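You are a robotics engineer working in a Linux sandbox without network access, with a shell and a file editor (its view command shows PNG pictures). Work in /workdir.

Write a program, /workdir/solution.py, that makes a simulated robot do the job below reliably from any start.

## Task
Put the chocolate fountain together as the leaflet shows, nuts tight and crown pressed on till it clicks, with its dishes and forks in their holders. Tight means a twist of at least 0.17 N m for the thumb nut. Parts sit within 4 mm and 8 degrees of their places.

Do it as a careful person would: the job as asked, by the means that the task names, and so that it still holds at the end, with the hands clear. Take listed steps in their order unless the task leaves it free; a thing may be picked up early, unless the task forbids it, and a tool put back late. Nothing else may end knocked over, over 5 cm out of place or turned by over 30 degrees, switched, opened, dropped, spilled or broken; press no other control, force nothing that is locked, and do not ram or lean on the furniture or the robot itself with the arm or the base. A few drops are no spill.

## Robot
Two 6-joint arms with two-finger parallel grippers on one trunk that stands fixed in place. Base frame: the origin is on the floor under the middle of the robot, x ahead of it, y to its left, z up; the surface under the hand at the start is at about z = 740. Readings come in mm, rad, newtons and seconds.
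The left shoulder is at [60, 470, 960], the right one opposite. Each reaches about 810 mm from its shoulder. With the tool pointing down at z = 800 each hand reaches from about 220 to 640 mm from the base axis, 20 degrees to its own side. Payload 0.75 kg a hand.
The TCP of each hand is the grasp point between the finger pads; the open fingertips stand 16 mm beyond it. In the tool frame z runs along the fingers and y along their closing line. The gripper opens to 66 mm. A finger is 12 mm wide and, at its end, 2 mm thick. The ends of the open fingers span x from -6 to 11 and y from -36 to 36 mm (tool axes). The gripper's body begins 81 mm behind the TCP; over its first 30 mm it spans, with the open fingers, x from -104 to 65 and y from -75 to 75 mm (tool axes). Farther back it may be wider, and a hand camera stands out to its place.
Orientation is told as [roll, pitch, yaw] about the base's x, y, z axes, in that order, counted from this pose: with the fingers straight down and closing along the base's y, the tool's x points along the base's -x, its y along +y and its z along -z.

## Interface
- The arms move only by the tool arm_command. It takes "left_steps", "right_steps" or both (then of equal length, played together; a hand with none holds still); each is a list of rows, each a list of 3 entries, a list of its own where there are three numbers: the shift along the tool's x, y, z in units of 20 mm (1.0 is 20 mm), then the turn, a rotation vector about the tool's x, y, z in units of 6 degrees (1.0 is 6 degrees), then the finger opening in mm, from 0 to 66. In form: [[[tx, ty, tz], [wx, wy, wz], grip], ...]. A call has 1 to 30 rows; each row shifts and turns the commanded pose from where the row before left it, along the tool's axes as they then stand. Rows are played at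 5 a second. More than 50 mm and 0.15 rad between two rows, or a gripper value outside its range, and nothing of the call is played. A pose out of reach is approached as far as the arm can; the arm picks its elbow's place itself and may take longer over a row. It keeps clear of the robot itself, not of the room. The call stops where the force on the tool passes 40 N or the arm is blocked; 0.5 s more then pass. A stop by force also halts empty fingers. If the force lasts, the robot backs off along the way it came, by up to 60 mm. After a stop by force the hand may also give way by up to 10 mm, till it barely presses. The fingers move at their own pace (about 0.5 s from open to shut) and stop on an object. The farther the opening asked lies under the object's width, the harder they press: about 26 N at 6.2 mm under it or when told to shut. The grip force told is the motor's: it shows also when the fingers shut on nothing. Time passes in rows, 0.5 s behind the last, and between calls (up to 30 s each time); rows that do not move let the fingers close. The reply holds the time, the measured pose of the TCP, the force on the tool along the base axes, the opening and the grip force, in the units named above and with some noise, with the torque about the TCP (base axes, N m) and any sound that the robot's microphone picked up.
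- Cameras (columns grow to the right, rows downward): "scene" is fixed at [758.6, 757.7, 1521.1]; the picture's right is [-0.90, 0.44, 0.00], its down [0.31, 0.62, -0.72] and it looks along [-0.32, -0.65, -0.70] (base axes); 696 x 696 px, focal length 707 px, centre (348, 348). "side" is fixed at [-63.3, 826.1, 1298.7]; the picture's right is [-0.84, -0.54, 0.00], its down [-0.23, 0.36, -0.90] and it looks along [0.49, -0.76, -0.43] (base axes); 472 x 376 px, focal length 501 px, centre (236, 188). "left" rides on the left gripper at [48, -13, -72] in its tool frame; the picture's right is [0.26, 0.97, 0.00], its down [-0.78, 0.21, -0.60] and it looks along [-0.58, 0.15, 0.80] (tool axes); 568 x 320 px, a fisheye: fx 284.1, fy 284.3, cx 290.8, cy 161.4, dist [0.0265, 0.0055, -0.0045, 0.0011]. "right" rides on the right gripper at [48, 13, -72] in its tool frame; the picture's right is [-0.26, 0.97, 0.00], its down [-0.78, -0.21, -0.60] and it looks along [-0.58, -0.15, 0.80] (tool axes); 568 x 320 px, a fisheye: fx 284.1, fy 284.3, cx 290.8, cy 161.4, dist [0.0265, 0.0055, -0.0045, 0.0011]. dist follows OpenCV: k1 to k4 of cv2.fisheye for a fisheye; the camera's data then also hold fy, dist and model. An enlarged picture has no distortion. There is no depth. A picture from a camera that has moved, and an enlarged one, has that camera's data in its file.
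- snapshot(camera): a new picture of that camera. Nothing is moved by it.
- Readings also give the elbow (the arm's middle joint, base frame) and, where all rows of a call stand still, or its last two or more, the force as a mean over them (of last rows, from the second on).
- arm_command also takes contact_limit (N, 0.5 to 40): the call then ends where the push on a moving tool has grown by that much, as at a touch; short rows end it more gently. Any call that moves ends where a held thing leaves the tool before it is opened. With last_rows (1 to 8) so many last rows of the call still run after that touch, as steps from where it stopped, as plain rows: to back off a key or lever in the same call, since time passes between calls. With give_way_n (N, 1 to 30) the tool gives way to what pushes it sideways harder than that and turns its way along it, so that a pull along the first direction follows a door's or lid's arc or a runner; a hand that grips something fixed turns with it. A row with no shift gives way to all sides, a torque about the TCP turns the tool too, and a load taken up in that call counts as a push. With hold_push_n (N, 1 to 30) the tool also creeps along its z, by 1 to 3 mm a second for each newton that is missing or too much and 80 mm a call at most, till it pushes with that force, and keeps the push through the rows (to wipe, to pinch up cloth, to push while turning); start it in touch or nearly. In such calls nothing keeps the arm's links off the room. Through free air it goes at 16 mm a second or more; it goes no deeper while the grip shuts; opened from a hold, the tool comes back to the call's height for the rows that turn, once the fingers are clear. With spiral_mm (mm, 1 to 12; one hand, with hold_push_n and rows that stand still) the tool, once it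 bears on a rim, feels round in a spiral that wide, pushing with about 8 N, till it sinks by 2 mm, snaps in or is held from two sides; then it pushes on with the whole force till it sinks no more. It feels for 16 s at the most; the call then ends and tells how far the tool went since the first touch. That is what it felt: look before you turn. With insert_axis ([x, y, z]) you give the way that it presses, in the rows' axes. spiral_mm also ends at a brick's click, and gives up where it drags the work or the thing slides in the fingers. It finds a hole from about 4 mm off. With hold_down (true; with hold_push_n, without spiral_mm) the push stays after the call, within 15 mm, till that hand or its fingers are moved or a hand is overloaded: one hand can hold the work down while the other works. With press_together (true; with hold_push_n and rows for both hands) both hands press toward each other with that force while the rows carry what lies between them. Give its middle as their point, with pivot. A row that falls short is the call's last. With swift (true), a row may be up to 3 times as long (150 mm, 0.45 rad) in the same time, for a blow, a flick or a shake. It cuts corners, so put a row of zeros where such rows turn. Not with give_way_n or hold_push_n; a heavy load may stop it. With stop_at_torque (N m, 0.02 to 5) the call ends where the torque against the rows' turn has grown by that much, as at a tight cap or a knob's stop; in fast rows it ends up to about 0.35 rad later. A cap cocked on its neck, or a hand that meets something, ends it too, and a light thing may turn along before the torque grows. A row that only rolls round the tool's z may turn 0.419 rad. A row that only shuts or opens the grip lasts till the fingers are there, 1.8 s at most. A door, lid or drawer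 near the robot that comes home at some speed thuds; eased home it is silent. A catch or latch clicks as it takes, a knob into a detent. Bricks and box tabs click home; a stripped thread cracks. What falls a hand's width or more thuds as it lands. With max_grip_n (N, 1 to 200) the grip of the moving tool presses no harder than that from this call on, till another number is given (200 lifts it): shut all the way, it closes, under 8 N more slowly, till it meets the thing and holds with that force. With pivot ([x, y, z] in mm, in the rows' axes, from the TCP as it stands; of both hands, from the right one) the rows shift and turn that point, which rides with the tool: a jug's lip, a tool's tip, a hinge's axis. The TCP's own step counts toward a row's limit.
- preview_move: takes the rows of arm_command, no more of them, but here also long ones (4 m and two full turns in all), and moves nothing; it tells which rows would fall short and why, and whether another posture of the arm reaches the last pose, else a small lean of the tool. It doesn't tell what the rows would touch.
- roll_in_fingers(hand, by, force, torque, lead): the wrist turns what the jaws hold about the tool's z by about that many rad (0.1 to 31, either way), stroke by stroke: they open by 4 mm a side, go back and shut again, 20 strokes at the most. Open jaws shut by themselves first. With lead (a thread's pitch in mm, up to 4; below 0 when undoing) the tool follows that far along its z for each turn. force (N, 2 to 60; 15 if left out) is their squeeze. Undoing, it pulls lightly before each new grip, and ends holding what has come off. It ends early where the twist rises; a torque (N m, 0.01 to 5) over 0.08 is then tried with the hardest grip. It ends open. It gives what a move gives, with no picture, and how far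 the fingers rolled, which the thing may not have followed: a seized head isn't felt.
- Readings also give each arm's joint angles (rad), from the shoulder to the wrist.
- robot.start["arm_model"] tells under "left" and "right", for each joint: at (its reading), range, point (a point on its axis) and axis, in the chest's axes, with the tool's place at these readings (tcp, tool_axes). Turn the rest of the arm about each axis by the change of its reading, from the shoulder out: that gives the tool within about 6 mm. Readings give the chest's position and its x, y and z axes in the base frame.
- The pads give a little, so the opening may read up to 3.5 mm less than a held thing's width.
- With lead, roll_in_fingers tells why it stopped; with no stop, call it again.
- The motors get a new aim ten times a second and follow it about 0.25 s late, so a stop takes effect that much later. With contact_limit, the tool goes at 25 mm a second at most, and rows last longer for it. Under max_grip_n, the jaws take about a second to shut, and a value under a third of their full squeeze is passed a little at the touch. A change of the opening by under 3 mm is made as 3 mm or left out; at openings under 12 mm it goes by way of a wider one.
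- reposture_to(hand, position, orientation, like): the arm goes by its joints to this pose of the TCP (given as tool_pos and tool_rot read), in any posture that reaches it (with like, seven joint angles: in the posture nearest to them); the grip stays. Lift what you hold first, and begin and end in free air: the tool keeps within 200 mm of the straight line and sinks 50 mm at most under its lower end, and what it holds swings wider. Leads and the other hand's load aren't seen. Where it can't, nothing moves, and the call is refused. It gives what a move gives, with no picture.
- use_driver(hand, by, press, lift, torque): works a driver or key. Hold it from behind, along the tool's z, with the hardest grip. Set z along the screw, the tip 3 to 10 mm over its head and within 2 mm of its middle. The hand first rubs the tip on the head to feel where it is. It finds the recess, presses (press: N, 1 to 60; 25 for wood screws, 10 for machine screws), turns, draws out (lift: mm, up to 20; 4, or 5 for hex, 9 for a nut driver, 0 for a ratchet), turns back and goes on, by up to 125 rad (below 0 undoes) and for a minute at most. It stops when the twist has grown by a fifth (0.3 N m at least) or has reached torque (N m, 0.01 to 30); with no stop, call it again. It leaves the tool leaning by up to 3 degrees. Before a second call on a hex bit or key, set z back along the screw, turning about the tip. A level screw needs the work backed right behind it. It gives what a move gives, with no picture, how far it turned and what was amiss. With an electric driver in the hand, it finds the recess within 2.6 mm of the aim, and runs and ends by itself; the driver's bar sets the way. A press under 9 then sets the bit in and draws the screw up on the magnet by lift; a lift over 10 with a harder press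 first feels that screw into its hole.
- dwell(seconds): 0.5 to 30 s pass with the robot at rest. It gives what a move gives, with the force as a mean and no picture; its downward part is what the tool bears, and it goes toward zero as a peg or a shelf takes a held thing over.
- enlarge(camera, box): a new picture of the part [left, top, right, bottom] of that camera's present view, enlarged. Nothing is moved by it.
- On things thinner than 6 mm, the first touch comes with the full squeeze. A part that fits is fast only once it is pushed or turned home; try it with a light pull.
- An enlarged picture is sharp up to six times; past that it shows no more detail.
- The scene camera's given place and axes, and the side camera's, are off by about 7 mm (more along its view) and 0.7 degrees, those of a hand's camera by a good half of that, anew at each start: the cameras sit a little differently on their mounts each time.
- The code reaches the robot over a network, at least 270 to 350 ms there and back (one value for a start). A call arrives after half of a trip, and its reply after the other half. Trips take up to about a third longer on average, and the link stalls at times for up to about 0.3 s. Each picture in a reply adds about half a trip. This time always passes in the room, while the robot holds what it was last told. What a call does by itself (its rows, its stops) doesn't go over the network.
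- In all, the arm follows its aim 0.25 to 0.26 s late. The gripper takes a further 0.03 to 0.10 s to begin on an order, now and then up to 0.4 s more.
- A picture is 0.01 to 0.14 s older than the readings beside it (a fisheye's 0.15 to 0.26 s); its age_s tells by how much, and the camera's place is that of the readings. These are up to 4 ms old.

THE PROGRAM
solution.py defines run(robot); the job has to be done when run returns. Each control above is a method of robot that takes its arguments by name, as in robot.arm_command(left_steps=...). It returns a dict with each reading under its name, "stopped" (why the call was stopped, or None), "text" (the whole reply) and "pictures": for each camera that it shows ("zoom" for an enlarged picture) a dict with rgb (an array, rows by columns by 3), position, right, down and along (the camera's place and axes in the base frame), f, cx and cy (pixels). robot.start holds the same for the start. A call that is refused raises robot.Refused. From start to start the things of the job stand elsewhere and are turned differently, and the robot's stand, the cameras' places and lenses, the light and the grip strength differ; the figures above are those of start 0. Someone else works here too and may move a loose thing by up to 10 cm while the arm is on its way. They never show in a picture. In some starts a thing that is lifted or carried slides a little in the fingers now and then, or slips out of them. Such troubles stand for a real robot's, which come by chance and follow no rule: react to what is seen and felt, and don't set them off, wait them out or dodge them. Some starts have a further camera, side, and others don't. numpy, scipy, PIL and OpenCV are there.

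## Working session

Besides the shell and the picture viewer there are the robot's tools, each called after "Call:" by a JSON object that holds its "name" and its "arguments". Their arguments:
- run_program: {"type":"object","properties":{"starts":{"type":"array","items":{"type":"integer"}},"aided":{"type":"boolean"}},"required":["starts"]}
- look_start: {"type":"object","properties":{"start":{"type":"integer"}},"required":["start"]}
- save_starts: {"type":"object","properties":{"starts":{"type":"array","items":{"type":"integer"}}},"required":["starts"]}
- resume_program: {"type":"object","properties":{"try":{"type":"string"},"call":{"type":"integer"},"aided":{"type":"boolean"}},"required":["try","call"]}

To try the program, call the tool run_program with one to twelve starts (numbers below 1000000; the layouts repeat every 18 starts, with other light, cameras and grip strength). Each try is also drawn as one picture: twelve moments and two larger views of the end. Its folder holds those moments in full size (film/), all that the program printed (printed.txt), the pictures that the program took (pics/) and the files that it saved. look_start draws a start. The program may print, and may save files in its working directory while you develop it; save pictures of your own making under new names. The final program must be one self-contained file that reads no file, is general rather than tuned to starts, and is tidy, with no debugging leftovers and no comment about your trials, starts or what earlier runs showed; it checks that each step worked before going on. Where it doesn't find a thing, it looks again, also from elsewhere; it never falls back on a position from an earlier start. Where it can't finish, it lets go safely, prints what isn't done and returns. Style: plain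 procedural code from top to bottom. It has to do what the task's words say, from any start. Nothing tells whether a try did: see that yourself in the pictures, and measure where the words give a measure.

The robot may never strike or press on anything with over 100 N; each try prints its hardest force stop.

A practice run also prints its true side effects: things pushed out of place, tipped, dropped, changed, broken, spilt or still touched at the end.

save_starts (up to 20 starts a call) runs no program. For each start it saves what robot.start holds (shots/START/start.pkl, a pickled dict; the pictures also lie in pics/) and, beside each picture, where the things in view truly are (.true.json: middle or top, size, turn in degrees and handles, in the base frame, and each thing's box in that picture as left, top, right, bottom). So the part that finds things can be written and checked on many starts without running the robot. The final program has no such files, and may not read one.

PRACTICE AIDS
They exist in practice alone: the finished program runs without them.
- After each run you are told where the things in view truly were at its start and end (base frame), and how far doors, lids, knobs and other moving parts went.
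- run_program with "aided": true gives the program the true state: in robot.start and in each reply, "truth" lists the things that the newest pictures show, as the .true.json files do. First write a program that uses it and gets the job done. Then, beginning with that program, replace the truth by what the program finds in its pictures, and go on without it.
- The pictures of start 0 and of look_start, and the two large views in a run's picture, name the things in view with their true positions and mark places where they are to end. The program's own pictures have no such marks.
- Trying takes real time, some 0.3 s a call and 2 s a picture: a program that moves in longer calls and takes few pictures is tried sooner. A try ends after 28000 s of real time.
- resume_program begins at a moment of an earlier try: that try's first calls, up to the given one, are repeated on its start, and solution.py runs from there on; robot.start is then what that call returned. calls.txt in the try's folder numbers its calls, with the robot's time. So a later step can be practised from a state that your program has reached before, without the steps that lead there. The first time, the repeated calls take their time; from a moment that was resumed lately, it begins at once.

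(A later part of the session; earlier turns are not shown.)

Call:
{"name": "run_program", "arguments": {"starts": [522,534,525,527,533,537,132,134,139,127,135,143]}}

```text
start 522: the program ran to its end; ended at 2348 s after 1169 calls; force stops 0; side effects: none; picture: runs/044_start522/film.png
truly, at the start (base frame, mm): fountain bowl middle [549.0, 384.0, 770.0], turned 89.0 degrees; fountain tower middle [319.0, 385.0, 837.0], turned -104.0 degrees; fountain auger middle [660.0, -30.0, 845.0], turned -90.0 degrees; large fountain tier middle [581.0, -239.0, 769.0], turned -93.0 degrees; medium fountain tier middle [602.0, -394.0, 769.0], turned -155.0 degrees; small fountain tier middle [425.0, -227.0, 769.0], turned 113.0 degrees; sprinkle dish middle [350.0, -40.0, 770.0], turned -90.0 degrees; sprinkle dish middle [306.0, -235.0, 770.0], turned 94.0 degrees; dipping fork middle [658.0, 208.0, 831.0], turned -90.0 degrees; dipping fork middle [660.0, 150.0, 831.0], turned -90.0 degrees; dipping fork middle [658.0, 88.0, 831.0], turned -90.0 degrees; dipping fork middle [659.0, 28.0, 831.0], turned -90.0 degrees; thumb nut middle [292.0, 195.0, 753.0], turned 79.0 degrees; thumb nut middle [308.0, 245.0, 759.0], turned -57.0 degrees; fountain crown middle [369.0, 241.0, 775.0], turned -37.0 degrees; fountain base middle [515.0, 30.0, 798.0], turned -90.0 degrees
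truly, at the end (base frame, mm): fountain bowl middle [499.0, 37.0, 840.0], turned 94.0 degrees; fountain tower middle [499.0, 37.0, 910.0], turned -86.0 degrees; fountain auger middle [500.0, 37.0, 921.0], turned -72.0 degrees; large fountain tier middle [499.0, 38.0, 886.0], turned 0.0 degrees; medium fountain tier middle [499.0, 37.0, 922.0], turned -76.0 degrees; small fountain tier middle [499.0, 37.0, 958.0], turned 176.0 degrees; sprinkle dish middle [492.0, 188.0, 782.0], turned -133.0 degrees; sprinkle dish middle [506.0, -116.0, 782.0], turned -144.0 degrees; dipping fork middle [568.0, -84.0, 843.0], turned -107.0 degrees; dipping fork middle [438.0, -85.0, 843.0], turned -80.0 degrees; dipping fork middle [429.0, 157.0, 843.0], turned -149.0 degrees; dipping fork middle [557.0, 163.0, 843.0], turned -119.0 degrees; thumb nut middle [496.0, 92.0, 837.0], turned 149.0 degrees; thumb nut middle [501.0, -20.0, 837.0], turned -150.0 degrees; fountain crown middle [499.0, 37.0, 1008.0], turned 73.0 degrees
[405] the left hand has lost hold of its nut
The fountain is complete.

start 534: the program ran to its end; ended at 74 s after 30 calls; force stops 0; side effects: none; picture: runs/044_start534/film.png
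truly, at the start (base frame, mm): fountain bowl middle [570.0, 408.0, 770.0], turned -10.0 degrees; fountain tower middle [344.0, 346.0, 837.0], turned -123.0 degrees; fountain auger middle [660.0, -30.0, 845.0], turned -90.0 degrees; large fountain tier middle [595.0, -280.0, 769.0], turned -90.0 degrees; medium fountain tier middle [476.0, -456.0, 769.0], turned 66.0 degrees; small fountain tier middle [444.0, -304.0, 769.0], turned 159.0 degrees; sprinkle dish middle [352.0, -335.0, 770.0], turned -7.0 degrees; sprinkle dish middle [330.0, 58.0, 770.0], turned -41.0 degrees; dipping fork middle [659.0, 208.0, 831.0], turned -90.0 degrees; dipping fork middle [661.0, 153.0, 831.0], turned -90.0 degrees; dipping fork middle [659.0, 88.0, 831.0], turned -90.0 degrees; dipping fork middle [659.0, 28.0, 831.0], turned -90.0 degrees; thumb nut middle [330.0, 191.0, 759.0], turned -47.0 degrees; thumb nut middle [389.0, -184.0, 759.0], turned -6.0 degrees; fountain crown middle [328.0, -198.0, 775.0], turned 112.0 degrees; fountain base middle [515.0, 30.0, 798.0], turned -90.0 degrees
truly, at the end (base frame, mm): fountain bowl middle [570.0, 408.0, 770.0], turned -10.0 degrees; fountain tower middle [344.0, 346.0, 837.0], turned -123.0 degrees; fountain auger middle [660.0, -30.0, 845.0], turned -90.0 degrees; large fountain tier middle [595.0, -280.0, 769.0], turned -90.0 degrees; medium fountain tier middle [476.0, -456.0, 769.0], turned 66.0 degrees; small fountain tier middle [444.0, -304.0, 769.0], turned 159.0 degrees; sprinkle dish middle [352.0, -335.0, 770.0], turned -7.0 degrees; sprinkle dish middle [330.0, 58.0, 770.0], turned -41.0 degrees; dipping fork middle [659.0, 208.0, 831.0], turned -90.0 degrees; dipping fork middle [661.0, 153.0, 831.0], turned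 -90.0 degrees; dipping fork middle [659.0, 88.0, 831.0], turned -90.0 degrees; dipping fork middle [659.0, 28.0, 831.0], turned -90.0 degrees; thumb nut middle [330.0, 191.0, 759.0], turned -47.0 degrees; thumb nut middle [389.0, -184.0, 759.0], turned -6.0 degrees; fountain crown middle [328.0, -198.0, 775.0], turned 112.0 degrees; fountain base middle [515.0, 30.0, 798.0], turned -90.0 degrees
Stopped: the right arm was stopped in row 14 (right hand): the arm was blocked; the commanded pose is now the measured one
[64] clearing the right arm was stopped in row 5 (right hand): the arm was blocked; the commanded pose i
[66] clearing the right arm was stopped in row 4 (right hand): the arm was blocked; the commanded pose i
[70] clearing the right arm was stopped in row 1 (right hand): the arm was blocked; the commanded pose i
[73] clearing the right arm was stopped in row 1 (right hand): the arm was blocked; the commanded pose i
Not done: bowl, tower, nut, nut, auger, large tier, medium tier, small tier, crown, dish, dish, fork, fork, fork, fork

start 525: the program ran to its end; ended at 2188 s after 1139 calls; force stops 0; side effects: none; picture: runs/044_start525/film.png
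truly, at the start (base frame, mm): fountain bowl middle [576.0, 366.0, 770.0], turned -54.0 degrees; fountain tower middle [375.0, 370.0, 837.0], turned -90.0 degrees; fountain auger middle [660.0, -30.0, 845.0], turned -90.0 degrees; large fountain tier middle [595.0, -280.0, 769.0], turned -90.0 degrees; medium fountain tier middle [439.0, -399.0, 769.0], turned 95.0 degrees; small fountain tier middle [333.0, -230.0, 769.0], turned -116.0 degrees; sprinkle dish middle [329.0, -20.0, 770.0], turned 61.0 degrees; sprinkle dish middle [438.0, -261.0, 770.0], turned 157.0 degrees; dipping fork middle [659.0, 208.0, 831.0], turned -90.0 degrees; dipping fork middle [660.0, 150.0, 831.0], turned -90.0 degrees; dipping fork middle [659.0, 88.0, 831.0], turned -90.0 degrees; dipping fork middle [659.0, 28.0, 831.0], turned -90.0 degrees; thumb nut middle [330.0, 251.0, 759.0], turned -36.0 degrees; thumb nut middle [395.0, 148.0, 759.0], turned -136.0 degrees; fountain crown middle [315.0, 62.0, 775.0], turned 47.0 degrees; fountain base middle [515.0, 30.0, 798.0], turned -90.0 degrees
truly, at the end (base frame, mm): fountain bowl middle [510.0, 29.0, 840.0], turned -90.0 degrees; fountain tower middle [510.0, 29.0, 910.0], turned -90.0 degrees; fountain auger middle [510.0, 29.0, 921.0], turned -85.0 degrees; large fountain tier middle [509.0, 30.0, 886.0], turned -75.0 degrees; medium fountain tier middle [510.0, 29.0, 922.0], turned -161.0 degrees; small fountain tier middle [509.0, 29.0, 958.0], turned -21.0 degrees; sprinkle dish middle [512.0, 180.0, 782.0], turned 60.0 degrees; sprinkle dish middle [509.0, -123.0, 782.0], turned 96.0 degrees; dipping fork middle [444.0, -94.0, 843.0], turned -77.0 degrees; dipping fork middle [446.0, 150.0, 843.0], turned -15.0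 degrees; dipping fork middle [577.0, 150.0, 843.0], turned -112.0 degrees; dipping fork middle [572.0, -97.0, 843.0], turned -81.0 degrees; thumb nut middle [510.0, 84.0, 837.0], turned -133.0 degrees; thumb nut middle [509.0, -28.0, 837.0], turned 96.0 degrees; fountain crown middle [510.0, 29.0, 1008.0], turned 151.0 degrees
[236] the nut is not where it was
[566] the left arm was stopped in row 3 (left hand): the held thing left the tool; the commanded
[650] the left arm was stopped in row 3 (left hand): the held thing left the tool; the commanded
The fountain is complete.

start 527: the program ran to its end; ended at 1865 s after 983 calls; force stops 0; side effects: none; picture: runs/044_start527/film.png
truly, at the start (base frame, mm): fountain bowl middle [566.0, 303.0, 770.0], turned -89.0 degrees; fountain tower middle [328.0, 311.0, 837.0], turned 8.0 degrees; fountain auger middle [610.0, -80.0, 845.0], turned -90.0 degrees; large fountain tier middle [504.0, -302.0, 769.0], turned 5.0 degrees; medium fountain tier middle [321.0, -450.0, 769.0], turned 166.0 degrees; small fountain tier middle [327.0, -291.0, 769.0], turned 105.0 degrees; sprinkle dish middle [254.0, 81.0, 770.0], turned 88.0 degrees; sprinkle dish middle [300.0, -180.0, 770.0], turned -90.0 degrees; dipping fork middle [608.0, 158.0, 831.0], turned -90.0 degrees; dipping fork middle [610.0, 100.0, 831.0], turned -90.0 degrees; dipping fork middle [608.0, 38.0, 831.0], turned -90.0 degrees; dipping fork middle [609.0, -22.0, 831.0], turned -90.0 degrees; thumb nut middle [331.0, 86.0, 759.0], turned 21.0 degrees; thumb nut middle [292.0, 199.0, 759.0], turned 128.0 degrees; fountain crown middle [266.0, 10.0, 775.0], turned 19.0 degrees; fountain base middle [465.0, -20.0, 798.0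], turned -90.0 degrees
truly, at the end (base frame, mm): fountain bowl middle [464.0, -20.0, 840.0], turned -89.0 degrees; fountain tower middle [464.0, -20.0, 910.0], turned 91.0 degrees; fountain auger middle [466.0, -19.0, 921.0], turned -73.0 degrees; large fountain tier middle [465.0, -19.0, 886.0], turned 5.0 degrees; medium fountain tier middle [465.0, -19.0, 922.0], turned -88.0 degrees; small fountain tier middle [465.0, -19.0, 958.0], turned 0.0 degrees; sprinkle dish middle [465.0, 131.0, 782.0], turned -137.0 degrees; sprinkle dish middle [466.0, -172.0, 782.0], turned 165.0 degrees; dipping fork middle [401.0, -146.0, 843.0], turned -77.0 degrees; dipping fork middle [397.0, 105.0, 843.0], turned -134.0 degrees; dipping fork middle [528.0, 104.0, 843.0], turned -127.0 degrees; dipping fork middle [527.0, -146.0, 843.0], turned -82.0 degrees; thumb nut middle [465.0, -76.0, 837.0], turned 82.0 degrees; thumb nut middle [464.0, 36.0, 837.0], turned 177.0 degrees; fountain crown middle [464.0, -20.0, 1008.0], turned 3.0 degrees; truffle middle [500.0, 683.0, 748.0], turned 36.0 degrees
The fountain is complete.

start 533: the program ran to its end; ended at 1333 s after 706 calls; force stops 0; side effects: none; picture: runs/044_start533/film.png
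truly, at the start (base frame, mm): fountain bowl middle [565.0, 392.0, 770.0], turned -111.0 degrees; fountain tower middle [375.0, 370.0, 837.0], turned -90.0 degrees; fountain auger middle [660.0, -30.0, 845.0], turned -90.0 degrees; large fountain tier middle [595.0, -280.0, 769.0], turned -90.0 degrees; medium fountain tier middle [526.0, -426.0, 769.0], turned 97.0 degrees; small fountain tier middle [425.0, -245.0, 769.0], turned -90.0 degrees; sprinkle dish middle [349.0, -76.0, 770.0], turned -139.0 degrees; sprinkle dish middle [370.0, -329.0, 770.0], turned 0.0 degrees; dipping fork middle [659.0, 208.0, 831.0], turned -90.0 degrees; dipping fork middle [660.0, 150.0, 831.0], turned -90.0 degrees; dipping fork middle [659.0, 88.0, 831.0], turned -90.0 degrees; dipping fork middle [659.0, 28.0, 831.0], turned -90.0 degrees; thumb nut middle [399.0, 35.0, 759.0], turned 18.0 degrees; thumb nut middle [279.0, 160.0, 753.0], turned -90.0 degrees; fountain crown middle [302.0, -214.0, 775.0], turned 168.0 degrees; fountain base middle [515.0, 30.0, 798.0], turned -90.0 degrees
truly, at the end (base frame, mm): fountain bowl middle [502.0, 29.0, 840.0], turned -88.0 degrees; fountain tower middle [502.0, 29.0, 910.0], turned -88.0 degrees; fountain auger middle [660.0, -30.0, 845.0], turned -90.0 degrees; large fountain tier middle [595.0, -280.0, 769.0], turned -90.0 degrees; medium fountain tier middle [526.0, -426.0, 769.0], turned 97.0 degrees; small fountain tier middle [425.0, -245.0, 769.0], turned -90.0 degrees; sprinkle dish middle [349.0, -76.0, 770.0], turned -139.0 degrees; sprinkle dish middle [370.0, -329.0, 770.0], turned 0.0 degrees; dipping fork middle [658.0, 205.0, 831.0], turned -97.0 degrees; dipping fork middle [660.0, 150.0, 831.0], turned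 -90.0 degrees; dipping fork middle [658.0, 85.0, 831.0], turned -97.0 degrees; dipping fork middle [658.0, 25.0, 831.0], turned -97.0 degrees; thumb nut middle [502.0, -27.0, 837.0], turned 110.0 degrees; thumb nut middle [501.0, 85.0, 837.0], turned -67.0 degrees; fountain crown middle [302.0, -214.0, 775.0], turned 168.0 degrees; fountain base middle [502.0, 29.0, 798.0], turned -89.0 degrees
[1246] the right nut does not run down its stud
[1268] the right nut is not seen on its stud
[1290] the right nut is not seen on its stud
[1311] the right nut is not seen on its stud
[1333] the right nut is not seen on its stud
ENOUGH

start 537: the program ran to its end; ended at 2228 s after 1085 calls; force stops 0; side effects: none; picture: runs/044_start537/film.png
truly, at the start (base frame, mm): fountain bowl middle [575.0, 388.0, 770.0], turned 35.0 degrees; fountain tower middle [351.0, 326.0, 837.0], turned -80.0 degrees; fountain auger middle [660.0, -30.0, 845.0], turned -90.0 degrees; large fountain tier middle [616.0, -306.0, 769.0], turned 2.0 degrees; medium fountain tier middle [465.0, -380.0, 769.0], turned -90.0 degrees; small fountain tier middle [330.0, -341.0, 769.0], turned -161.0 degrees; sprinkle dish middle [371.0, -40.0, 770.0], turned 150.0 degrees; sprinkle dish middle [465.0, -217.0, 770.0], turned 8.0 degrees; dipping fork middle [659.0, 208.0, 831.0], turned -90.0 degrees; dipping fork middle [661.0, 153.0, 831.0], turned -90.0 degrees; dipping fork middle [659.0, 88.0, 831.0], turned -90.0 degrees; dipping fork middle [659.0, 28.0, 831.0], turned -90.0 degrees; thumb nut middle [397.0, 176.0, 759.0], turned -49.0 degrees; thumb nut middle [284.0, 22.0, 752.0], turned 88.0 degrees; fountain crown middle [338.0, -246.0, 775.0], turned 130.0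 degrees; fountain base middle [515.0, 30.0, 798.0], turned -90.0 degrees
truly, at the end (base frame, mm): fountain bowl middle [514.0, 30.0, 840.0], turned 91.0 degrees; fountain tower middle [514.0, 30.0, 910.0], turned -89.0 degrees; fountain auger middle [515.0, 31.0, 921.0], turned -89.0 degrees; large fountain tier middle [515.0, 30.0, 886.0], turned 17.0 degrees; medium fountain tier middle [514.0, 30.0, 922.0], turned 15.0 degrees; small fountain tier middle [515.0, 30.0, 958.0], turned 138.0 degrees; sprinkle dish middle [516.0, 181.0, 782.0], turned 105.0 degrees; sprinkle dish middle [515.0, -122.0, 782.0], turned 99.0 degrees; dipping fork middle [578.0, -96.0, 843.0], turned -116.0 degrees; dipping fork middle [450.0, -95.0, 843.0], turned -126.0 degrees; dipping fork middle [451.0, 154.0, 843.0], turned -144.0 degrees; dipping fork middle [658.0, 25.0, 831.0], turned -97.0 degrees; thumb nut middle [514.0, -27.0, 837.0], turned -144.0 degrees; thumb nut middle [514.0, 85.0, 837.0], turned -175.0 degrees; fountain crown middle [514.0, 30.0, 1008.0], turned 32.0 degrees
[651] the left hand has lost hold of its nut
[735] the left hand has lost hold of its nut
[2166] no hand can bring the fork to its place
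[2166] no hand can bring the fork to its place
[2166] no hand can bring the fork to its place
ENOUGH

start 132: the program ran to its end; ended at 1245 s after 633 calls; force stops 0; side effects: none; picture: runs/044_start132/film.png
truly, at the start (base frame, mm): fountain bowl middle [617.0, 356.0, 770.0], turned 12.0 degrees; fountain tower middle [422.0, 369.0, 837.0], turned 116.0 degrees; fountain auger middle [660.0, -30.0, 845.0], turned -90.0 degrees; large fountain tier middle [595.0, -280.0, 769.0], turned -90.0 degrees; medium fountain tier middle [433.0, -364.0, 769.0], turned -19.0 degrees; small fountain tier middle [439.0, -231.0, 769.0], turned 73.0 degrees; sprinkle dish middle [368.0, -37.0, 770.0], turned -18.0 degrees; sprinkle dish middle [386.0, 121.0, 770.0], turned 172.0 degrees; dipping fork middle [659.0, 208.0, 831.0], turned -90.0 degrees; dipping fork middle [661.0, 153.0, 831.0], turned -90.0 degrees; dipping fork middle [659.0, 88.0, 831.0], turned -90.0 degrees; dipping fork middle [659.0, 28.0, 831.0], turned -90.0 degrees; thumb nut middle [290.0, 123.0, 753.0], turned -14.0 degrees; thumb nut middle [305.0, 385.0, 759.0], turned 42.0 degrees; fountain crown middle [339.0, 207.0, 775.0], turned -133.0 degrees; fountain base middle [515.0, 30.0, 798.0], turned -90.0 degrees
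truly, at the end (base frame, mm): fountain bowl middle [509.0, 27.0, 840.0], turned -90.0 degrees; fountain tower middle [509.0, 27.0, 910.0], turned 89.0 degrees; fountain auger middle [661.0, -30.0, 845.0], turned -90.0 degrees; large fountain tier middle [596.0, -280.0, 769.0], turned -90.0 degrees; medium fountain tier middle [434.0, -364.0, 769.0], turned -19.0 degrees; small fountain tier middle [440.0, -231.0, 769.0], turned 73.0 degrees; sprinkle dish middle [369.0, -37.0, 770.0], turned -18.0 degrees; sprinkle dish middle [387.0, 121.0, 770.0], turned 172.0 degrees; dipping fork middle [659.0, 205.0, 831.0], turned -96.0 degrees; dipping fork middle [663.0, 155.0, 831.0], turned -97.0 degrees; dipping fork middle [659.0, 85.0, 831.0], turned -96.0 degrees; dipping fork middle [659.0, 25.0, 831.0], turned -96.0 degrees; thumb nut middle [511.0, 82.0, 837.0], turned 1.0 degrees; thumb nut middle [508.0, -30.0, 837.0], turned 101.0 degrees; fountain crown middle [340.0, 207.0, 775.0], turned -133.0 degrees; fountain base middle [509.0, 26.0, 798.0], turned -91.0 degrees
[1165] the fountain is not where it was
[1178] the right nut is not seen on its stud
[1200] the right nut is not seen on its stud
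[1222] the right nut is not seen on its stud
[1244] the right nut is not seen on its stud
ENOUGH

start 134: the program ran to its end; ended at 3583 s after 1015 calls; force stops 0; side effects: none; picture: runs/044_start134/film.png
truly, at the start (base frame, mm): fountain bowl middle [597.0, 358.0, 770.0], turned -69.0 degrees; fountain tower middle [395.0, 392.0, 837.0], turned -99.0 degrees; fountain auger middle [660.0, -30.0, 845.0], turned -90.0 degrees; large fountain tier middle [617.0, -256.0, 769.0], turned -91.0 degrees; medium fountain tier middle [443.0, -448.0, 769.0], turned -12.0 degrees; small fountain tier middle [354.0, -165.0, 769.0], turned -7.0 degrees; sprinkle dish middle [380.0, -48.0, 770.0], turned 149.0 degrees; sprinkle dish middle [310.0, -277.0, 770.0], turned 118.0 degrees; dipping fork middle [658.0, 208.0, 831.0], turned -90.0 degrees; dipping fork middle [660.0, 153.0, 831.0], turned -90.0 degrees; dipping fork middle [658.0, 88.0, 831.0], turned -90.0 degrees; dipping fork middle [658.0, 28.0, 831.0], turned -90.0 degrees; thumb nut middle [284.0, 251.0, 753.0], turned -86.0 degrees; thumb nut middle [309.0, 318.0, 759.0], turned -10.0 degrees; fountain crown middle [372.0, 191.0, 775.0], turned 21.0 degrees; fountain base middle [515.0, 30.0, 798.0], turned -90.0 degrees
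truly, at the end (base frame, mm): fountain bowl middle [506.0, 30.0, 840.0], turned -89.0 degrees; fountain tower middle [506.0, 29.0, 910.0], turned -89.0 degrees; fountain auger middle [661.0, -30.0, 845.0], turned -90.0 degrees; large fountain tier middle [617.0, -256.0, 769.0], turned -91.0 degrees; medium fountain tier middle [443.0, -448.0, 769.0], turned -12.0 degrees; small fountain tier middle [354.0, -165.0, 769.0], turned -7.0 degrees; sprinkle dish middle [381.0, -48.0, 770.0], turned 149.0 degrees; sprinkle dish middle [310.0, -277.0, 770.0], turned 118.0 degrees; dipping fork middle [658.0, 205.0, 831.0], turned -97.0 degrees; dipping fork middle [663.0, 155.0, 831.0], turned -97.0 degrees; dipping fork middle [658.0, 85.0, 831.0], turned -97.0 degrees; dipping fork middle [658.0, 25.0, 831.0], turned -97.0 degrees; thumb nut middle [507.0, 86.0, 837.0], turned -117.0 degrees; thumb nut middle [506.0, -26.0, 837.0], turned 41.0 degrees; fountain crown middle [373.0, 191.0, 775.0], turned 21.0 degrees; fountain base middle [506.0, 30.0, 798.0], turned -90.0 degrees
[1288] the auger is not where it was
[1333] the auger is not where it was
[2385] the auger is not to be found
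[2456] the auger is not where it was
[3582] the auger is not to be found
ENOUGH

start 139: the program ran to its end; ended at 7354 s after 1869 calls; force stops 0; side effects: none; picture: runs/044_start139/film.png
truly, at the start (base frame, mm): fountain bowl middle [541.0, 401.0, 770.0], turned -169.0 degrees; fountain tower middle [375.0, 370.0, 837.0], turned -90.0 degrees; fountain auger middle [660.0, -30.0, 845.0], turned -90.0 degrees; large fountain tier middle [579.0, -246.0, 769.0], turned -177.0 degrees; medium fountain tier middle [423.0, -418.0, 769.0], turned -126.0 degrees; small fountain tier middle [403.0, -239.0, 769.0], turned 33.0 degrees; sprinkle dish middle [368.0, 252.0, 770.0], turned -14.0 degrees; sprinkle dish middle [371.0, -70.0, 770.0], turned -131.0 degrees; dipping fork middle [659.0, 208.0, 831.0], turned -90.0 degrees; dipping fork middle [660.0, 150.0, 831.0], turned -90.0 degrees; dipping fork middle [659.0, 88.0, 831.0], turned -90.0 degrees; dipping fork middle [659.0, 28.0, 831.0], turned -90.0 degrees; thumb nut middle [280.0, -40.0, 752.0], turned 92.0 degrees; thumb nut middle [440.0, 262.0, 759.0], turned 171.0 degrees; fountain crown middle [305.0, 21.0, 775.0], turned -156.0 degrees; fountain base middle [515.0, 30.0, 798.0], turned -90.0 degrees
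truly, at the end (base frame, mm): fountain bowl middle [509.0, 31.0, 840.0], turned -89.0 degrees; fountain tower middle [509.0, 31.0, 910.0], turned -90.0 degrees; fountain auger middle [508.0, 32.0, 921.0], turned -118.0 degrees; large fountain tier middle [509.0, 31.0, 886.0], turned -163.0 degrees; medium fountain tier middle [509.0, 31.0, 922.0], turned -7.0 degrees; small fountain tier middle [509.0, 31.0, 958.0], turned -42.0 degrees; sprinkle dish middle [511.0, 182.0, 782.0], turned 76.0 degrees; sprinkle dish middle [508.0, -120.0, 782.0], turned -131.0 degrees; dipping fork middle [572.0, -94.0, 843.0], turned -97.0 degrees; dipping fork middle [442.0, -90.0, 843.0], turned -78.0 degrees; dipping fork middle [448.0, 154.0, 843.0], turned -145.0 degrees; dipping fork middle [574.0, 155.0, 843.0], turned -113.0 degrees; thumb nut middle [509.0, 87.0, 837.0], turned 99.0 degrees; thumb nut middle [508.0, -25.0, 837.0], turned 178.0 degrees; fountain crown middle [509.0, 31.0, 1008.0], turned 144.0 degrees
[166] the bowl has slipped out of the left hand
[1490] the bowl is not to be found
[2883] the bowl is not to be found
[4327] the bowl is not to be found
The fountain is complete.

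start 127: the program ran to its end; ended at 2203 s after 1197 calls; force stops 0; side effects: none; picture: runs/044_start127/film.png
truly, at the start (base frame, mm): fountain bowl middle [519.0, 358.0, 770.0], turned 175.0 degrees; fountain tower middle [375.0, 370.0, 837.0], turned -90.0 degrees; fountain auger middle [660.0, -30.0, 845.0], turned -90.0 degrees; large fountain tier middle [595.0, -280.0, 769.0], turned -90.0 degrees; medium fountain tier middle [497.0, -414.0, 769.0], turned 6.0 degrees; small fountain tier middle [379.0, -240.0, 769.0], turned -156.0 degrees; sprinkle dish middle [376.0, -20.0, 770.0], turned -155.0 degrees; sprinkle dish middle [350.0, -130.0, 770.0], turned -90.0 degrees; dipping fork middle [659.0, 208.0, 831.0], turned -90.0 degrees; dipping fork middle [660.0, 150.0, 831.0], turned -90.0 degrees; dipping fork middle [659.0, 88.0, 831.0], turned -90.0 degrees; dipping fork middle [659.0, 28.0, 831.0], turned -90.0 degrees; thumb nut middle [316.0, 263.0, 759.0], turned 61.0 degrees; thumb nut middle [362.0, 258.0, 759.0], turned -2.0 degrees; fountain crown middle [341.0, 186.0, 775.0], turned -103.0 degrees; fountain base middle [515.0, 30.0, 798.0], turned -90.0 degrees
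truly, at the end (base frame, mm): fountain bowl middle [509.0, 31.0, 840.0], turned 92.0 degrees; fountain tower middle [509.0, 31.0, 910.0], turned -88.0 degrees; fountain auger middle [508.0, 32.0, 921.0], turned -86.0 degrees; large fountain tier middle [509.0, 31.0, 886.0], turned 1.0 degrees; medium fountain tier middle [508.0, 32.0, 922.0], turned 98.0 degrees; small fountain tier middle [509.0, 32.0, 958.0], turned 145.0 degrees; sprinkle dish middle [507.0, 182.0, 782.0], turned 132.0 degrees; sprinkle dish middle [511.0, -120.0, 782.0], turned -14.0 degrees; dipping fork middle [577.0, -91.0, 843.0], turned -96.0 degrees; dipping fork middle [446.0, -91.0, 843.0], turned -90.0 degrees; dipping fork middle [443.0, 154.0, 843.0], turned -139.0 degrees; dipping fork middle [572.0, 155.0, 843.0], turned -107.0 degrees; thumb nut middle [508.0, 87.0, 837.0], turned 61.0 degrees; thumb nut middle [509.0, -25.0, 837.0], turned 56.0 degrees; fountain crown middle [509.0, 31.0, 1008.0], turned -13.0 degrees
The fountain is complete.

start 135: the program ran to its end; ended at 2040 s after 1139 calls; force stops 0; side effects: none; picture: runs/044_start135/film.png
truly, at the start (base frame, mm): fountain bowl middle [611.0, 352.0, 770.0], turned 69.0 degrees; fountain tower middle [378.0, 246.0, 837.0], turned -27.0 degrees; fountain auger middle [660.0, -80.0, 845.0], turned -90.0 degrees; large fountain tier middle [572.0, -307.0, 769.0], turned -95.0 degrees; medium fountain tier middle [535.0, -490.0, 769.0], turned -61.0 degrees; small fountain tier middle [340.0, -289.0, 769.0], turned -142.0 degrees; sprinkle dish middle [333.0, -76.0, 770.0], turned 76.0 degrees; sprinkle dish middle [445.0, -354.0, 770.0], turned -151.0 degrees; dipping fork middle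 [658.0, 158.0, 831.0], turned -90.0 degrees; dipping fork middle [660.0, 103.0, 831.0], turned -90.0 degrees; dipping fork middle [658.0, 38.0, 831.0], turned -90.0 degrees; dipping fork middle [658.0, -22.0, 831.0], turned -90.0 degrees; thumb nut middle [287.0, 120.0, 752.0], turned 88.0 degrees; thumb nut middle [344.0, 358.0, 759.0], turned -7.0 degrees; fountain crown middle [320.0, -1.0, 775.0], turned -109.0 degrees; fountain base middle [515.0, -20.0, 798.0], turned -90.0 degrees
truly, at the end (base frame, mm): fountain bowl middle [511.0, -17.0, 840.0], turned 90.0 degrees; fountain tower middle [511.0, -17.0, 910.0], turned -90.0 degrees; fountain auger middle [511.0, -17.0, 921.0], turned -146.0 degrees; large fountain tier middle [511.0, -17.0, 886.0], turned -65.0 degrees; medium fountain tier middle [511.0, -17.0, 922.0], turned 14.0 degrees; small fountain tier middle [510.0, -17.0, 958.0], turned -67.0 degrees; sprinkle dish middle [512.0, 134.0, 782.0], turned 76.0 degrees; sprinkle dish middle [511.0, -169.0, 782.0], turned -16.0 degrees; dipping fork middle [443.0, -142.0, 843.0], turned -67.0 degrees; dipping fork middle [447.0, 107.0, 843.0], turned -161.0 degrees; dipping fork middle [574.0, 106.0, 843.0], turned -114.0 degrees; dipping fork middle [574.0, -142.0, 843.0], turned -87.0 degrees; thumb nut middle [511.0, 38.0, 837.0], turned 128.0 degrees; thumb nut middle [510.0, -74.0, 837.0], turned 32.0 degrees; fountain crown middle [511.0, -17.0, 1008.0], turned -34.0 degrees
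The fountain is complete.

start 143: the program ran to its end; ended at 815 s after 413 calls; force stops 0; side effects: cf nut is still touched; picture: runs/044_start143/film.png
truly, at the start (base frame, mm): fountain bowl middle [554.0, 344.0, 770.0], turned -180.0 degrees; fountain tower middle [375.0, 370.0, 837.0], turned -90.0 degrees; fountain auger middle [660.0, -30.0, 845.0], turned -90.0 degrees; large fountain tier middle [595.0, -280.0, 769.0], turned -90.0 degrees; medium fountain tier middle [478.0, -431.0, 769.0], turned 57.0 degrees; small fountain tier middle [330.0, -337.0, 769.0], turned -113.0 degrees; sprinkle dish middle [313.0, -54.0, 770.0], turned 154.0 degrees; sprinkle dish middle [354.0, 153.0, 770.0], turned 176.0 degrees; dipping fork middle [659.0, 208.0, 831.0], turned -90.0 degrees; dipping fork middle [660.0, 150.0, 831.0], turned -90.0 degrees; dipping fork middle [659.0, 88.0, 831.0], turned -90.0 degrees; dipping fork middle [659.0, 28.0, 831.0], turned -90.0 degrees; thumb nut middle [305.0, 419.0, 759.0], turned -36.0 degrees; thumb nut middle [357.0, -190.0, 759.0], turned -10.0 degrees; fountain crown middle [380.0, 246.0, 775.0], turned -1.0 degrees; fountain base middle [515.0, 30.0, 798.0], turned -90.0 degrees
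truly, at the end (base frame, mm): fountain bowl middle [514.0, 33.0, 840.0], turned 92.0 degrees; fountain tower middle [514.0, 33.0, 910.0], turned -88.0 degrees; fountain auger middle [661.0, -31.0, 845.0], turned -90.0 degrees; large fountain tier middle [596.0, -281.0, 769.0], turned -90.0 degrees; medium fountain tier middle [479.0, -432.0, 769.0], turned 57.0 degrees; small fountain tier middle [331.0, -337.0, 769.0], turned -113.0 degrees; sprinkle dish middle [314.0, -54.0, 770.0], turned 154.0 degrees; sprinkle dish middle [355.0, 153.0, 770.0], turned 176.0 degrees; dipping fork middle [660.0, 205.0, 831.0], turned -93.0 degrees; dipping fork middle [661.0, 149.0, 831.0], turned -90.0 degrees; dipping fork middle [660.0, 85.0, 831.0], turned -93.0 degrees; dipping fork middle [660.0, 25.0, 831.0], turned -93.0 degrees; thumb nut middle [513.0, 88.0, 837.0], turned -18.0 degrees; thumb nut middle [358.0, -190.0, 759.0], turned -10.0 degrees; fountain crown middle [381.0, 246.0, 775.0], turned -1.0 degrees; fountain base middle [514.0, 32.0, 798.0], turned -89.0 degrees
[197] the left arm was stopped in row 9 (left hand): the held thing left the tool; the commanded
[565] the left hand has lost hold of its nut
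[667] the left hand has lost hold of its nut
[722] the left hand has lost hold of its nut
[815] the left hand has lost hold of its nut
ENOUGH
```

```bash
cd /workdir
grep -v "^   TEXT" runs/044_start143/log.txt | awk '/CHECKPOINT 02p/{p=1} p' | cut -c1-135 | head -120
```

```text
[334] CHECKPOINT 02p call 165
[343] screw nut left o65 0.84 n205 [-0.74 55.83 83.94] lean [-0.45  0.07] yaw 15.25
[363] stroke [-2.15 -0.4  -0.35] [ 0.11  0.68 -0.65] w 23.7 lag 12.0 tw 0.10 g 22.5 []
[367] stroke [-2.14  0.84  0.55] [-0.58 -0.63  0.56] w 23.5 lag 12.9 tw 0.13 g 26.8 []
[371] stroke [-1.1   0.32  0.15] [-0.87 -2.41  0.41] w 23.5 lag 11.1 tw 0.06 g 25.3 []
[375] stroke [0.8  0.53 0.57] [-1.   -2.94  0.12] w 23.2 lag 12.7 tw 0.08 g 25.7 []
[380] stroke [-0.98 -0.56  0.17] [-1.71 -3.14 -0.39] w 23.2 lag 15.3 tw 0.08 g 26.3 []
[384] stroke [ 0.66  1.05 -0.24] [-0.45 -1.08 -0.32] w 23.7 lag 14.7 tw 0.06 g 27.4 []
[385] screw nut left o66 0.88 n180 [-1.09 56.1  83.45] lean [ 0.03 -0.03] yaw 0.00
[390] stroke [-0.37  0.29  0.14] [ 0.44 -0.35 -0.04] w 23.5 lag 9.4 tw 0.04 g 27.0 []
[394] stroke [-0.35 -0.27  0.15] [-0.47 -2.28 -0.62] w 23.5 lag 13.3 tw 0.05 g 26.1 []
[399] stroke [-0.    0.39  0.24] [-1.1  -3.46  4.85] w 23.2 lag 14.7 tw 0.07 g 26.5 []
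[403] stroke [-0.26 -0.21 -0.35] [ 0.28 -0.28 -0.82] w 23.9 lag 12.2 tw 0.06 g 27.2 []
[407] stroke [-0.04  0.21 -0.16] [ 0.58  0.15 -0.23] w 23.5 lag 13.1 tw 0.10 g 27.1 []
[411] stroke [-0.06  0.1  -0.16] [ 0.23 -1.07 -0.32] w 23.9 lag 12.3 tw 0.03 g 27.3 []
[413] screw nut left o67 0.89 n173 [-0.81 56.29 82.95] lean [ 0.03 -0.06] yaw 0.00
[418] stroke [0.3  0.62 0.85] [0.6  0.33 0.39] w 23.5 lag 5.3 tw 0.13 g 27.6 []
[422] stroke [0.41 1.44 0.75] [ 0.41 -1.26  0.5 ] w 23.2 lag 11.6 tw 0.13 g 27.3 []
[426] stroke [ 0.   -0.09 -0.14] [ 0.43 -0.75 -0.22] w 23.7 lag 10.8 tw 0.09 g 27.6 []
[430] stroke [ 0.11  0.76 -1.37] [ 0.97  0.88 -1.53] w 23.5 lag 5.8 tw 0.09 g 28.1 []
[435] stroke [0.07 0.21 1.25] [-0.2  -1.84  0.93] w 23.2 lag 4.2 tw 0.13 g 27.3 []
[439] stroke [-0.18  0.22  0.66] [-0.21 -2.2   0.61] w 23.5 lag 9.5 tw 0.11 g 25.2 []
[440] screw nut left o68 0.90 n176 [-0.07 56.69 82.28] lean [-0.04 -0.06] yaw -0.00
[445] stroke [-0.03 -0.16  0.22] [ 0.2  -0.35  0.45] w 23.9 lag 9.9 tw 0.10 g 27.7 []
[450] stroke [-0.87  0.08 -1.2 ] [ 0.5   0.2  -1.39] w 23.5 lag 8.9 tw 0.05 g 26.9 []
[454] stroke [ 1.14  1.53 -0.39] [-0.27 -1.74  0.05] w 23.5 lag 12.5 tw 0.06 g 26.5 []
[458] stroke [0.54 0.63 1.52] [-1.03 -3.18  1.48] w 23.2 lag 12.1 tw 0.13 g 25.8 []
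[462] stroke [ 0.87 -0.18  0.43] [-1.35 -3.93  0.3 ] w 23.2 lag 11.7 tw 0.10 g 25.7 []
[467] stroke [0.14 0.73 0.31] [-0.72 -2.34 -0.11] w 23.5 lag 7.1 tw 0.09 g 26.5 []
[468] screw nut left o69 0.92 n167 [-0.03 56.39 81.61] lean [-0.04 -0.05] yaw -0.00
[473] stroke [ 0.82  0.34 -0.82] [-0.44 -1.88 -0.57] w 23.7 lag 12.6 tw 0.18 g 26.5 []
[477] stroke [0.03 0.23 0.49] [ 0.39 -0.81  0.14] w 23.5 lag 7.8 tw 0.08 g 27.4 []
[482] stroke [-0.51 -0.87  0.48] [-0.85 -2.78  0.78] w 23.5 lag 4.5 tw 0.02 g 27.4 []
[486] stroke [0.55 0.75 0.58] [ 0.5  -0.81  0.25] w 23.7 lag 10.7 tw 0.12 g 27.4 []
[491] stroke [0.63 0.54 0.69] [ 0.8  -0.28  0.64] w 23.5 lag 12.6 tw 0.05 g 27.0 []
[495] stroke [ 0.14 -0.37  0.69] [-0.16 -2.78  0.26] w 23.5 lag 17.2 tw 0.16 g 27.5 []
[496] screw nut left o70 0.93 n162 [ 0.76 56.11 81.02] lean [-0.04 -0.06] yaw -0.00
[501] stroke [-0.6  -0.17 -0.64] [-0.93 -2.28 -0.77] w 23.5 lag 16.5 tw 0.11 g 25.5 []
[505] stroke [0.65 0.71 0.19] [-1.18 -3.11 -0.16] w 23.5 lag 17.7 tw 0.13 g 25.6 []
[510] stroke [ 0.25  0.43 -0.63] [-1.14 -2.75 -0.64] w 23.5 lag 15.7 tw 0.08 g 25.9 []
[514] stroke [1.22 0.81 0.59] [-0.9  -2.56  0.27] w 23.5 lag 12.2 tw 0.12 g 25.8 []
[518] stroke [0.45 0.1  0.49] [ 0.16 -0.21  0.33] w 23.9 lag 11.2 tw 0.13 g 23.8 []
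[522] stroke [ 0.06 -0.09  0.39] [-0.37 -1.17  0.25] w 23.5 lag 3.7 tw 0.16 g 26.5 []
[524] screw nut left o71 0.91 n151 [ 0.83 56.11 80.56] lean [-0.05 -0.07] yaw -0.00
[529] stroke [ 0.3   0.03 -0.05] [-0.55 -1.89 -0.42] w 23.5 lag 11.4 tw 0.10 g 26.1 []
[533] stroke [0.51 0.43 0.45] [-0.05 -0.93  0.51] w 23.9 lag 11.8 tw 0.11 g 27.5 []
[538] stroke [0.97 0.96 0.05] [ 0.63  0.35 -0.83] w 23.5 lag 12.4 tw 0.16 g 27.5 []
[542] stroke [-0.15  0.21 -0.16] [ 0.24 -0.79 -0.42] w 23.9 lag 6.7 tw 0.03 g 27.6 []
[546] stroke [0.84 0.62 0.55] [0.59 0.24 0.58] w 23.5 lag 11.5 tw 0.11 g 27.2 []
[550] stroke [0.1  0.32 0.45] [ 0.5  -0.86  0.19] w 23.7 lag 15.2 tw 0.10 g 27.4 []
[552] screw nut left o72 0.89 n164 [ 1.11 56.02 79.62] lean [-0.   -0.06] yaw 0.00
[557] stroke [ 1.29  1.53 -0.3 ] [ 0.63  0.15 -0.28] w 23.7 lag 14.6 tw 0.05 g 27.7 []
[561] stroke [-0.2  0.6  0.7] [ 0.06 -1.55  0.34] w 23.5 lag 18.3 tw 0.11 g 27.2 []
[565] stroke [ 0.56 -1.01 -0.09] [ -3.75 -11.73   7.18] w 14.5 lag 9.6 tw 0.09 g 0.7 []
[565] TROUBLE the left hand has lost hold of its nut
[565]   at ('left', array([-0.54,  0.97,  0.78, -0.58,  1.36,  1.49]), array([ -2.24,  46.19, 109.66]), array([-11.7,   1.2,   4.9]), 1
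[579] BASE 0.76 843 [ 1.84 -0.43 -0.  ] lean [-0.  0.] yaw -0.08
[592] screw nut left o73 0.89 n184 [-0.41 56.16 79.06] lean [-0.07 -0.01] yaw -0.00
[613] stroke [-2.86 -0.15 -2.42] [-0.61  2.18 -2.42] w 23.5 lag -6.2 tw -0.12 g 27.8 []
[616] stroke [-1.36  1.58 -2.96] [-0.39  1.63 -2.99] w 23.9 lag 8.3 tw 0.06 g 27.6 []
[619] stroke [-2.16  0.14 -2.45] [-0.68  1.13 -2.49] w 23.5 lag 1.4 tw -0.01 g 27.6 []
[622] stroke [-0.29  2.44 -1.39] [-0.03  1.93 -1.55] w 23.9 lag 7.7 tw 0.05 g 27.6 []
[624] screw nut left o74 0.89 n165 [-1.49 56.43 79.13] lean [-0.02 -0.04] yaw -0.00
[628] stroke [-0.76  0.73 -0.42] [-0.29  1.5  -0.61] w 23.5 lag 5.7 tw -0.12 g 27.4 []
[631] stroke [-0.48  0.56  0.59] [-0.37  1.    0.65] w 23.9 lag 6.1 tw -0.03 g 27.9 []
[634] stroke [ 1.15  0.43 -0.42] [-0.31 -0.09 -0.67] w 23.5 lag 9.0 tw 0.00 g 27.3 []
[637] stroke [ 0.45  0.05 -0.37] [-0.12 -0.03 -0.3 ] w 23.9 lag 8.7 tw -0.01 g 27.5 []
[638] screw nut left o75 0.89 n166 [-1.71 56.97 78.88] lean [-0.   -0.07] yaw 0.00
[643] stroke [ 0.47 -0.32  0.1 ] [-0.07 -0.24 -0.4 ] w 23.5 lag 10.6 tw -0.07 g 27.2 []
[646] stroke [ 0.06 -2.42 -0.39] [-0.61 -1.73 -0.54] w 23.9 lag 8.5 tw 0.01 g 27.9 []
[649] stroke [-1.31  0.62  1.05] [-0.58  1.07  0.82] w 23.5 lag 8.0 tw 0.00 g 27.1 []
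[652] stroke [-0.32 -0.19 -0.28] [-1.14 -0.03 -0.09] w 23.9 lag 1.3 tw -0.11 g 27.9 []
[653] screw nut left o76 0.91 n151 [-2.96 57.84 78.67] lean [-0.02 -0.11] yaw -0.00
[658] stroke [ 0.08  1.02 -0.12] [-0.12  0.19 -0.52] w 23.5 lag 6.0 tw -0.03 g 27.7 []
[661] stroke [ 0.78 -0.35  1.48] [ 0.24 -0.44  0.86] w 23.9 lag -2.2 tw -0.03 g 27.6 []
[664] stroke [-0.69  0.24 -0.77] [ 0.23  1.05 -0.81] w 23.5 lag 7.4 tw 0.09 g 27.3 []
[667] stroke [-0.49 -0.93 -0.3 ] [ 1.55 -4.33  8.05] w 16.3 lag 3.5 tw -0.01 g 0.1 []
[667] TROUBLE the left hand has lost hold of its nut
[667]   at ('left', array([-0.52,  0.96,  0.8 , -0.57,  1.35,  1.5 ]), array([ -1.14,  55.23, 110.56]), array([-8.4,  3.8,  2.9]), 16.3
[681] BASE 0.77 840 [-1.97  1.27 -0.  ] lean [-0. -0.] yaw 0.69
[693] screw nut left o77 0.90 n176 [-0.57 56.49 78.42] lean [-0.04 -0.03] yaw -0.00
[713] stroke [-2.11  0.3  -2.49] [-0.34  1.33 -2.76] w 23.5 lag 0.9 tw -0.14 g 27.5 []
[716] stroke [-0.86  0.42 -3.88] [-0.57  0.56 -3.92] w 23.9 lag -0.2 tw -0.10 g 27.8 []
[719] stroke [-1.47  1.6  -1.71] [-0.14  2.46 -2.14] w 23.5 lag -0.6 tw -0.03 g 28.0 []
[722] stroke [-0.97  1.8  -2.25] [ 1.74 -5.23  7.87] w 16.3 lag 12.8 tw 0.07 g 0.1 []
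[722] TROUBLE the left hand has lost hold of its nut
[722]   at ('left', array([-0.53,  0.96,  0.8 , -0.57,  1.35,  1.49]), array([  1.56,  52.95, 110.37]), array([-9.7,  4. ,  3. ]), 16.3
[736] BASE 0.76 845 [-0.5   0.68 -0.  ] lean [-0.  0.] yaw 0.14
[749] screw nut left o78 0.84 n182 [-0.42 56.36 78.1 ] lean [-0.06 -0.02] yaw -0.00
[768] stroke [-2.29  1.54 -0.58] [-0.26  2.19 -0.65] w 23.9 lag -3.4 tw -0.10 g 28.0 []
[771] stroke [-2.09  0.85  0.53] [-0.28  1.56  0.29] w 23.5 lag 17.5 tw 0.11 g 27.5 []
[774] stroke [-0.76 -0.07  0.22] [-1.02 -2.62  0.14] w 23.2 lag 20.1 tw 0.14 g 26.1 []
[777] stroke [-1.05  0.61  0.16] [-1.4  -1.96 -0.31] w 23.5 lag 21.0 tw 0.20 g 25.9 []
[778] screw nut left o79 0.93 n154 [-1.09 56.51 78.19] lean [-0.03 -0.04] yaw -0.00
[783] stroke [-0.29 -0.37 -1.97] [ 0.  -2.5 -1.1] w 23.5 lag 23.7 tw 0.15 g 25.9 []
[786] stroke [-1.01 -0.42  0.93] [-0.86 -3.19  1.26] w 23.5 lag 24.0 tw 0.22 g 26.7 []
[789] stroke [ 0.72 -1.85 -0.05] [-1.67 -3.8  -0.96] w 23.9 lag 21.7 tw 0.15 g 27.8 []
[792] stroke [ 0.35 -0.27  0.58] [-2.37 -4.19  1.03] w 23.5 lag 15.2 tw 0.17 g 27.1 []
[793] screw nut left o80 0.90 n158 [-1.43 56.75 77.87] lean [-0.02 -0.03] yaw -0.00
[798] stroke [-0.65 -0.23 -0.57] [-0.37 -3.46 -0.18] w 23.5 lag 11.1 tw 0.03 g 25.3 []
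[800] stroke [-0.06 -0.24  0.25] [-0.37 -3.08  0.28] w 23.5 lag 12.2 tw 0.18 g 25.6 []
[803] stroke [-0.8   0.08 -0.19] [-0.87 -2.86  0.26] w 23.9 lag 18.9 tw 0.27 g 27.3 []
[806] stroke [ 1.74  1.72 -0.54] [-0.81 -1.82 -0.42] w 23.9 lag 22.7 tw 0.19 g 22.7 []
[807] screw nut left o81 0.93 n153 [-1.66 57.11 78.17] lean [-0.02 -0.07] yaw -0.00
[812] stroke [-0.69 -0.68 -0.26] [-0.03 -2.74  0.21] w 23.5 lag 6.8 tw 0.04 g 26.9 []
[815] stroke [-0.99 -0.88  1.75] [ 2.84 -5.52  7.59] w 16.3 lag 17.1 tw 0.02 g 0.1 []
[815] TROUBLE the left hand has lost hold of its nut
[815]   at ('left', array([-0.54,  0.82,  1.07, -0.59,  1.08,  1.33]), array([  1.2 ,  53.42, 110.07]), array([-6.2,  1.4,  3.8]), 16.3
[815] CHECKPOINT trouble call 413
```

```bash
cd /workdir && grep -n -E "^ *(2[0-9][0-9]|3[0-9][0-9])" runs/044_start143/calls.txt | awk '{ if ($0 ~ /56[0-5]\./) print }' | cut -c1-900 | head -5; head -c 600 runs/044_start143/calls.txt; for s in 522 525 537 127 135 527 132 533 134 139; do echo "== $s"; grep -v "^   TEXT" runs/044_start$s/log.txt | python3 -c "
import sys,re
h=None;n={};L=[]
for l in sys.stdin:
    m=re.search(r'screw nut (\w+)',l)
    if m: h=m.group(1)
    m=re.search(r'stroke \[(.*?)\] \[(.*?)\] w ([\d.]+)',l)
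    if m:
        a=[float(x) for x in m.group(1).split()];b=[float(x) for x in m.group(2).split()];n[h]=n.get(h,0)+1
        if b[2]-a[2]>2.5: L.append((h,l.split()[0],a,b))
print(n)
for x in L: print('  ',x)
"; done
```

```text
277:277 561.0 s arm_command
278:278 563.1 s arm_command
279:279 565.3 s arm_command
1 2.0 s reposture_to
2 4.2 s reposture_to
3 4.6 s snapshot
4 5.3 s enlarge
5 6.4 s enlarge
6 8.0 s enlarge
7 15.8 s arm_command
8 16.1 s enlarge
9 16.7 s enlarge
10 21.1 s arm_command
11 21.5 s enlarge
12 22.1 s enlarge
13 28.1 s arm_command
14 28.5 s enlarge
15 29.1 s enlarge
16 34.1 s arm_command
17 34.5 s enlarge
18 35.1 s enlarge
19 46.1 s arm_command
20 47.3 s reposture_to
21 53.5 s arm_command
22 53.9 s enlarge
23 54.6 s enlarge
24 58.8 s arm_command
25 59.2 s enlarge
26 59.8 s enlarge
27 66.0 s arm_command
28 66.4 s enlarge
29 67.1 s enlarge
30 72.1 s arm_command
31 72.5 s enlarge
32 73== 522
{'left': 70, 'right': 82}
   ('left', '[405]', [0.33, -0.26, 0.65], [4.08, -5.52, 9.07])
== 525
{'left': 77, 'right': 74}
   ('left', '[519]', [0.29, -0.17, -0.23], [-1.61, -4.83, 3.24])
   ('left', '[523]', [0.56, -0.19, -0.05], [-1.48, -3.81, 5.0])
   ('left', '[727]', [0.43, -0.66, 0.2], [-0.4, -4.69, 3.99])
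== 537
{'left': 84, 'right': 80}
   ('left', '[456]', [0.13, -0.14, 0.07], [-0.45, -3.06, 5.19])
   ('left', '[651]', [-0.39, 0.57, 0.35], [2.65, -4.42, 6.44])
   ('left', '[735]', [-1.17, 0.07, 0.25], [-0.06, -3.04, 6.29])
== 127
{'left': 72, 'right': 76}
   ('left', '[551]', [0.12, -0.3, -1.07], [0.51, -0.83, 2.13])
== 135
{'left': 67, 'right': 55}
   ('left', '[481]', [-0.31, 0.1, -0.04], [-0.04, -1.38, 4.79])
== 527
{'left': 72, 'right': 56}
   ('left', '[386]', [0.0, -0.38, -0.39], [-1.23, -4.4, 5.95])
   ('left', '[420]', [-0.01, -0.82, -0.14], [-1.74, -4.14, 5.21])
   ('left', '[564]', [0.13, 0.53, 0.65], [-0.92, -3.12, 4.31])
== 132
{'left': 60, 'right': 80}
   ('left', '[418]', [-0.22, -0.32, -0.17], [-1.12, -4.92, 6.39])
   ('left', '[434]', [0.2, 0.72, -0.45], [-1.43, -4.29, 6.41])
   ('left', '[523]', [-0.35, -0.11, -0.39], [-0.55, -3.37, 6.55])
== 533
{'left': 70, 'right': 118}
   ('left', '[600]', [0.24, -0.29, -0.26], [0.51, 1.69, 4.01])
== 134
{'left': 72, 'right': 108}
== 139
{'left': 72, 'right': 84}
```

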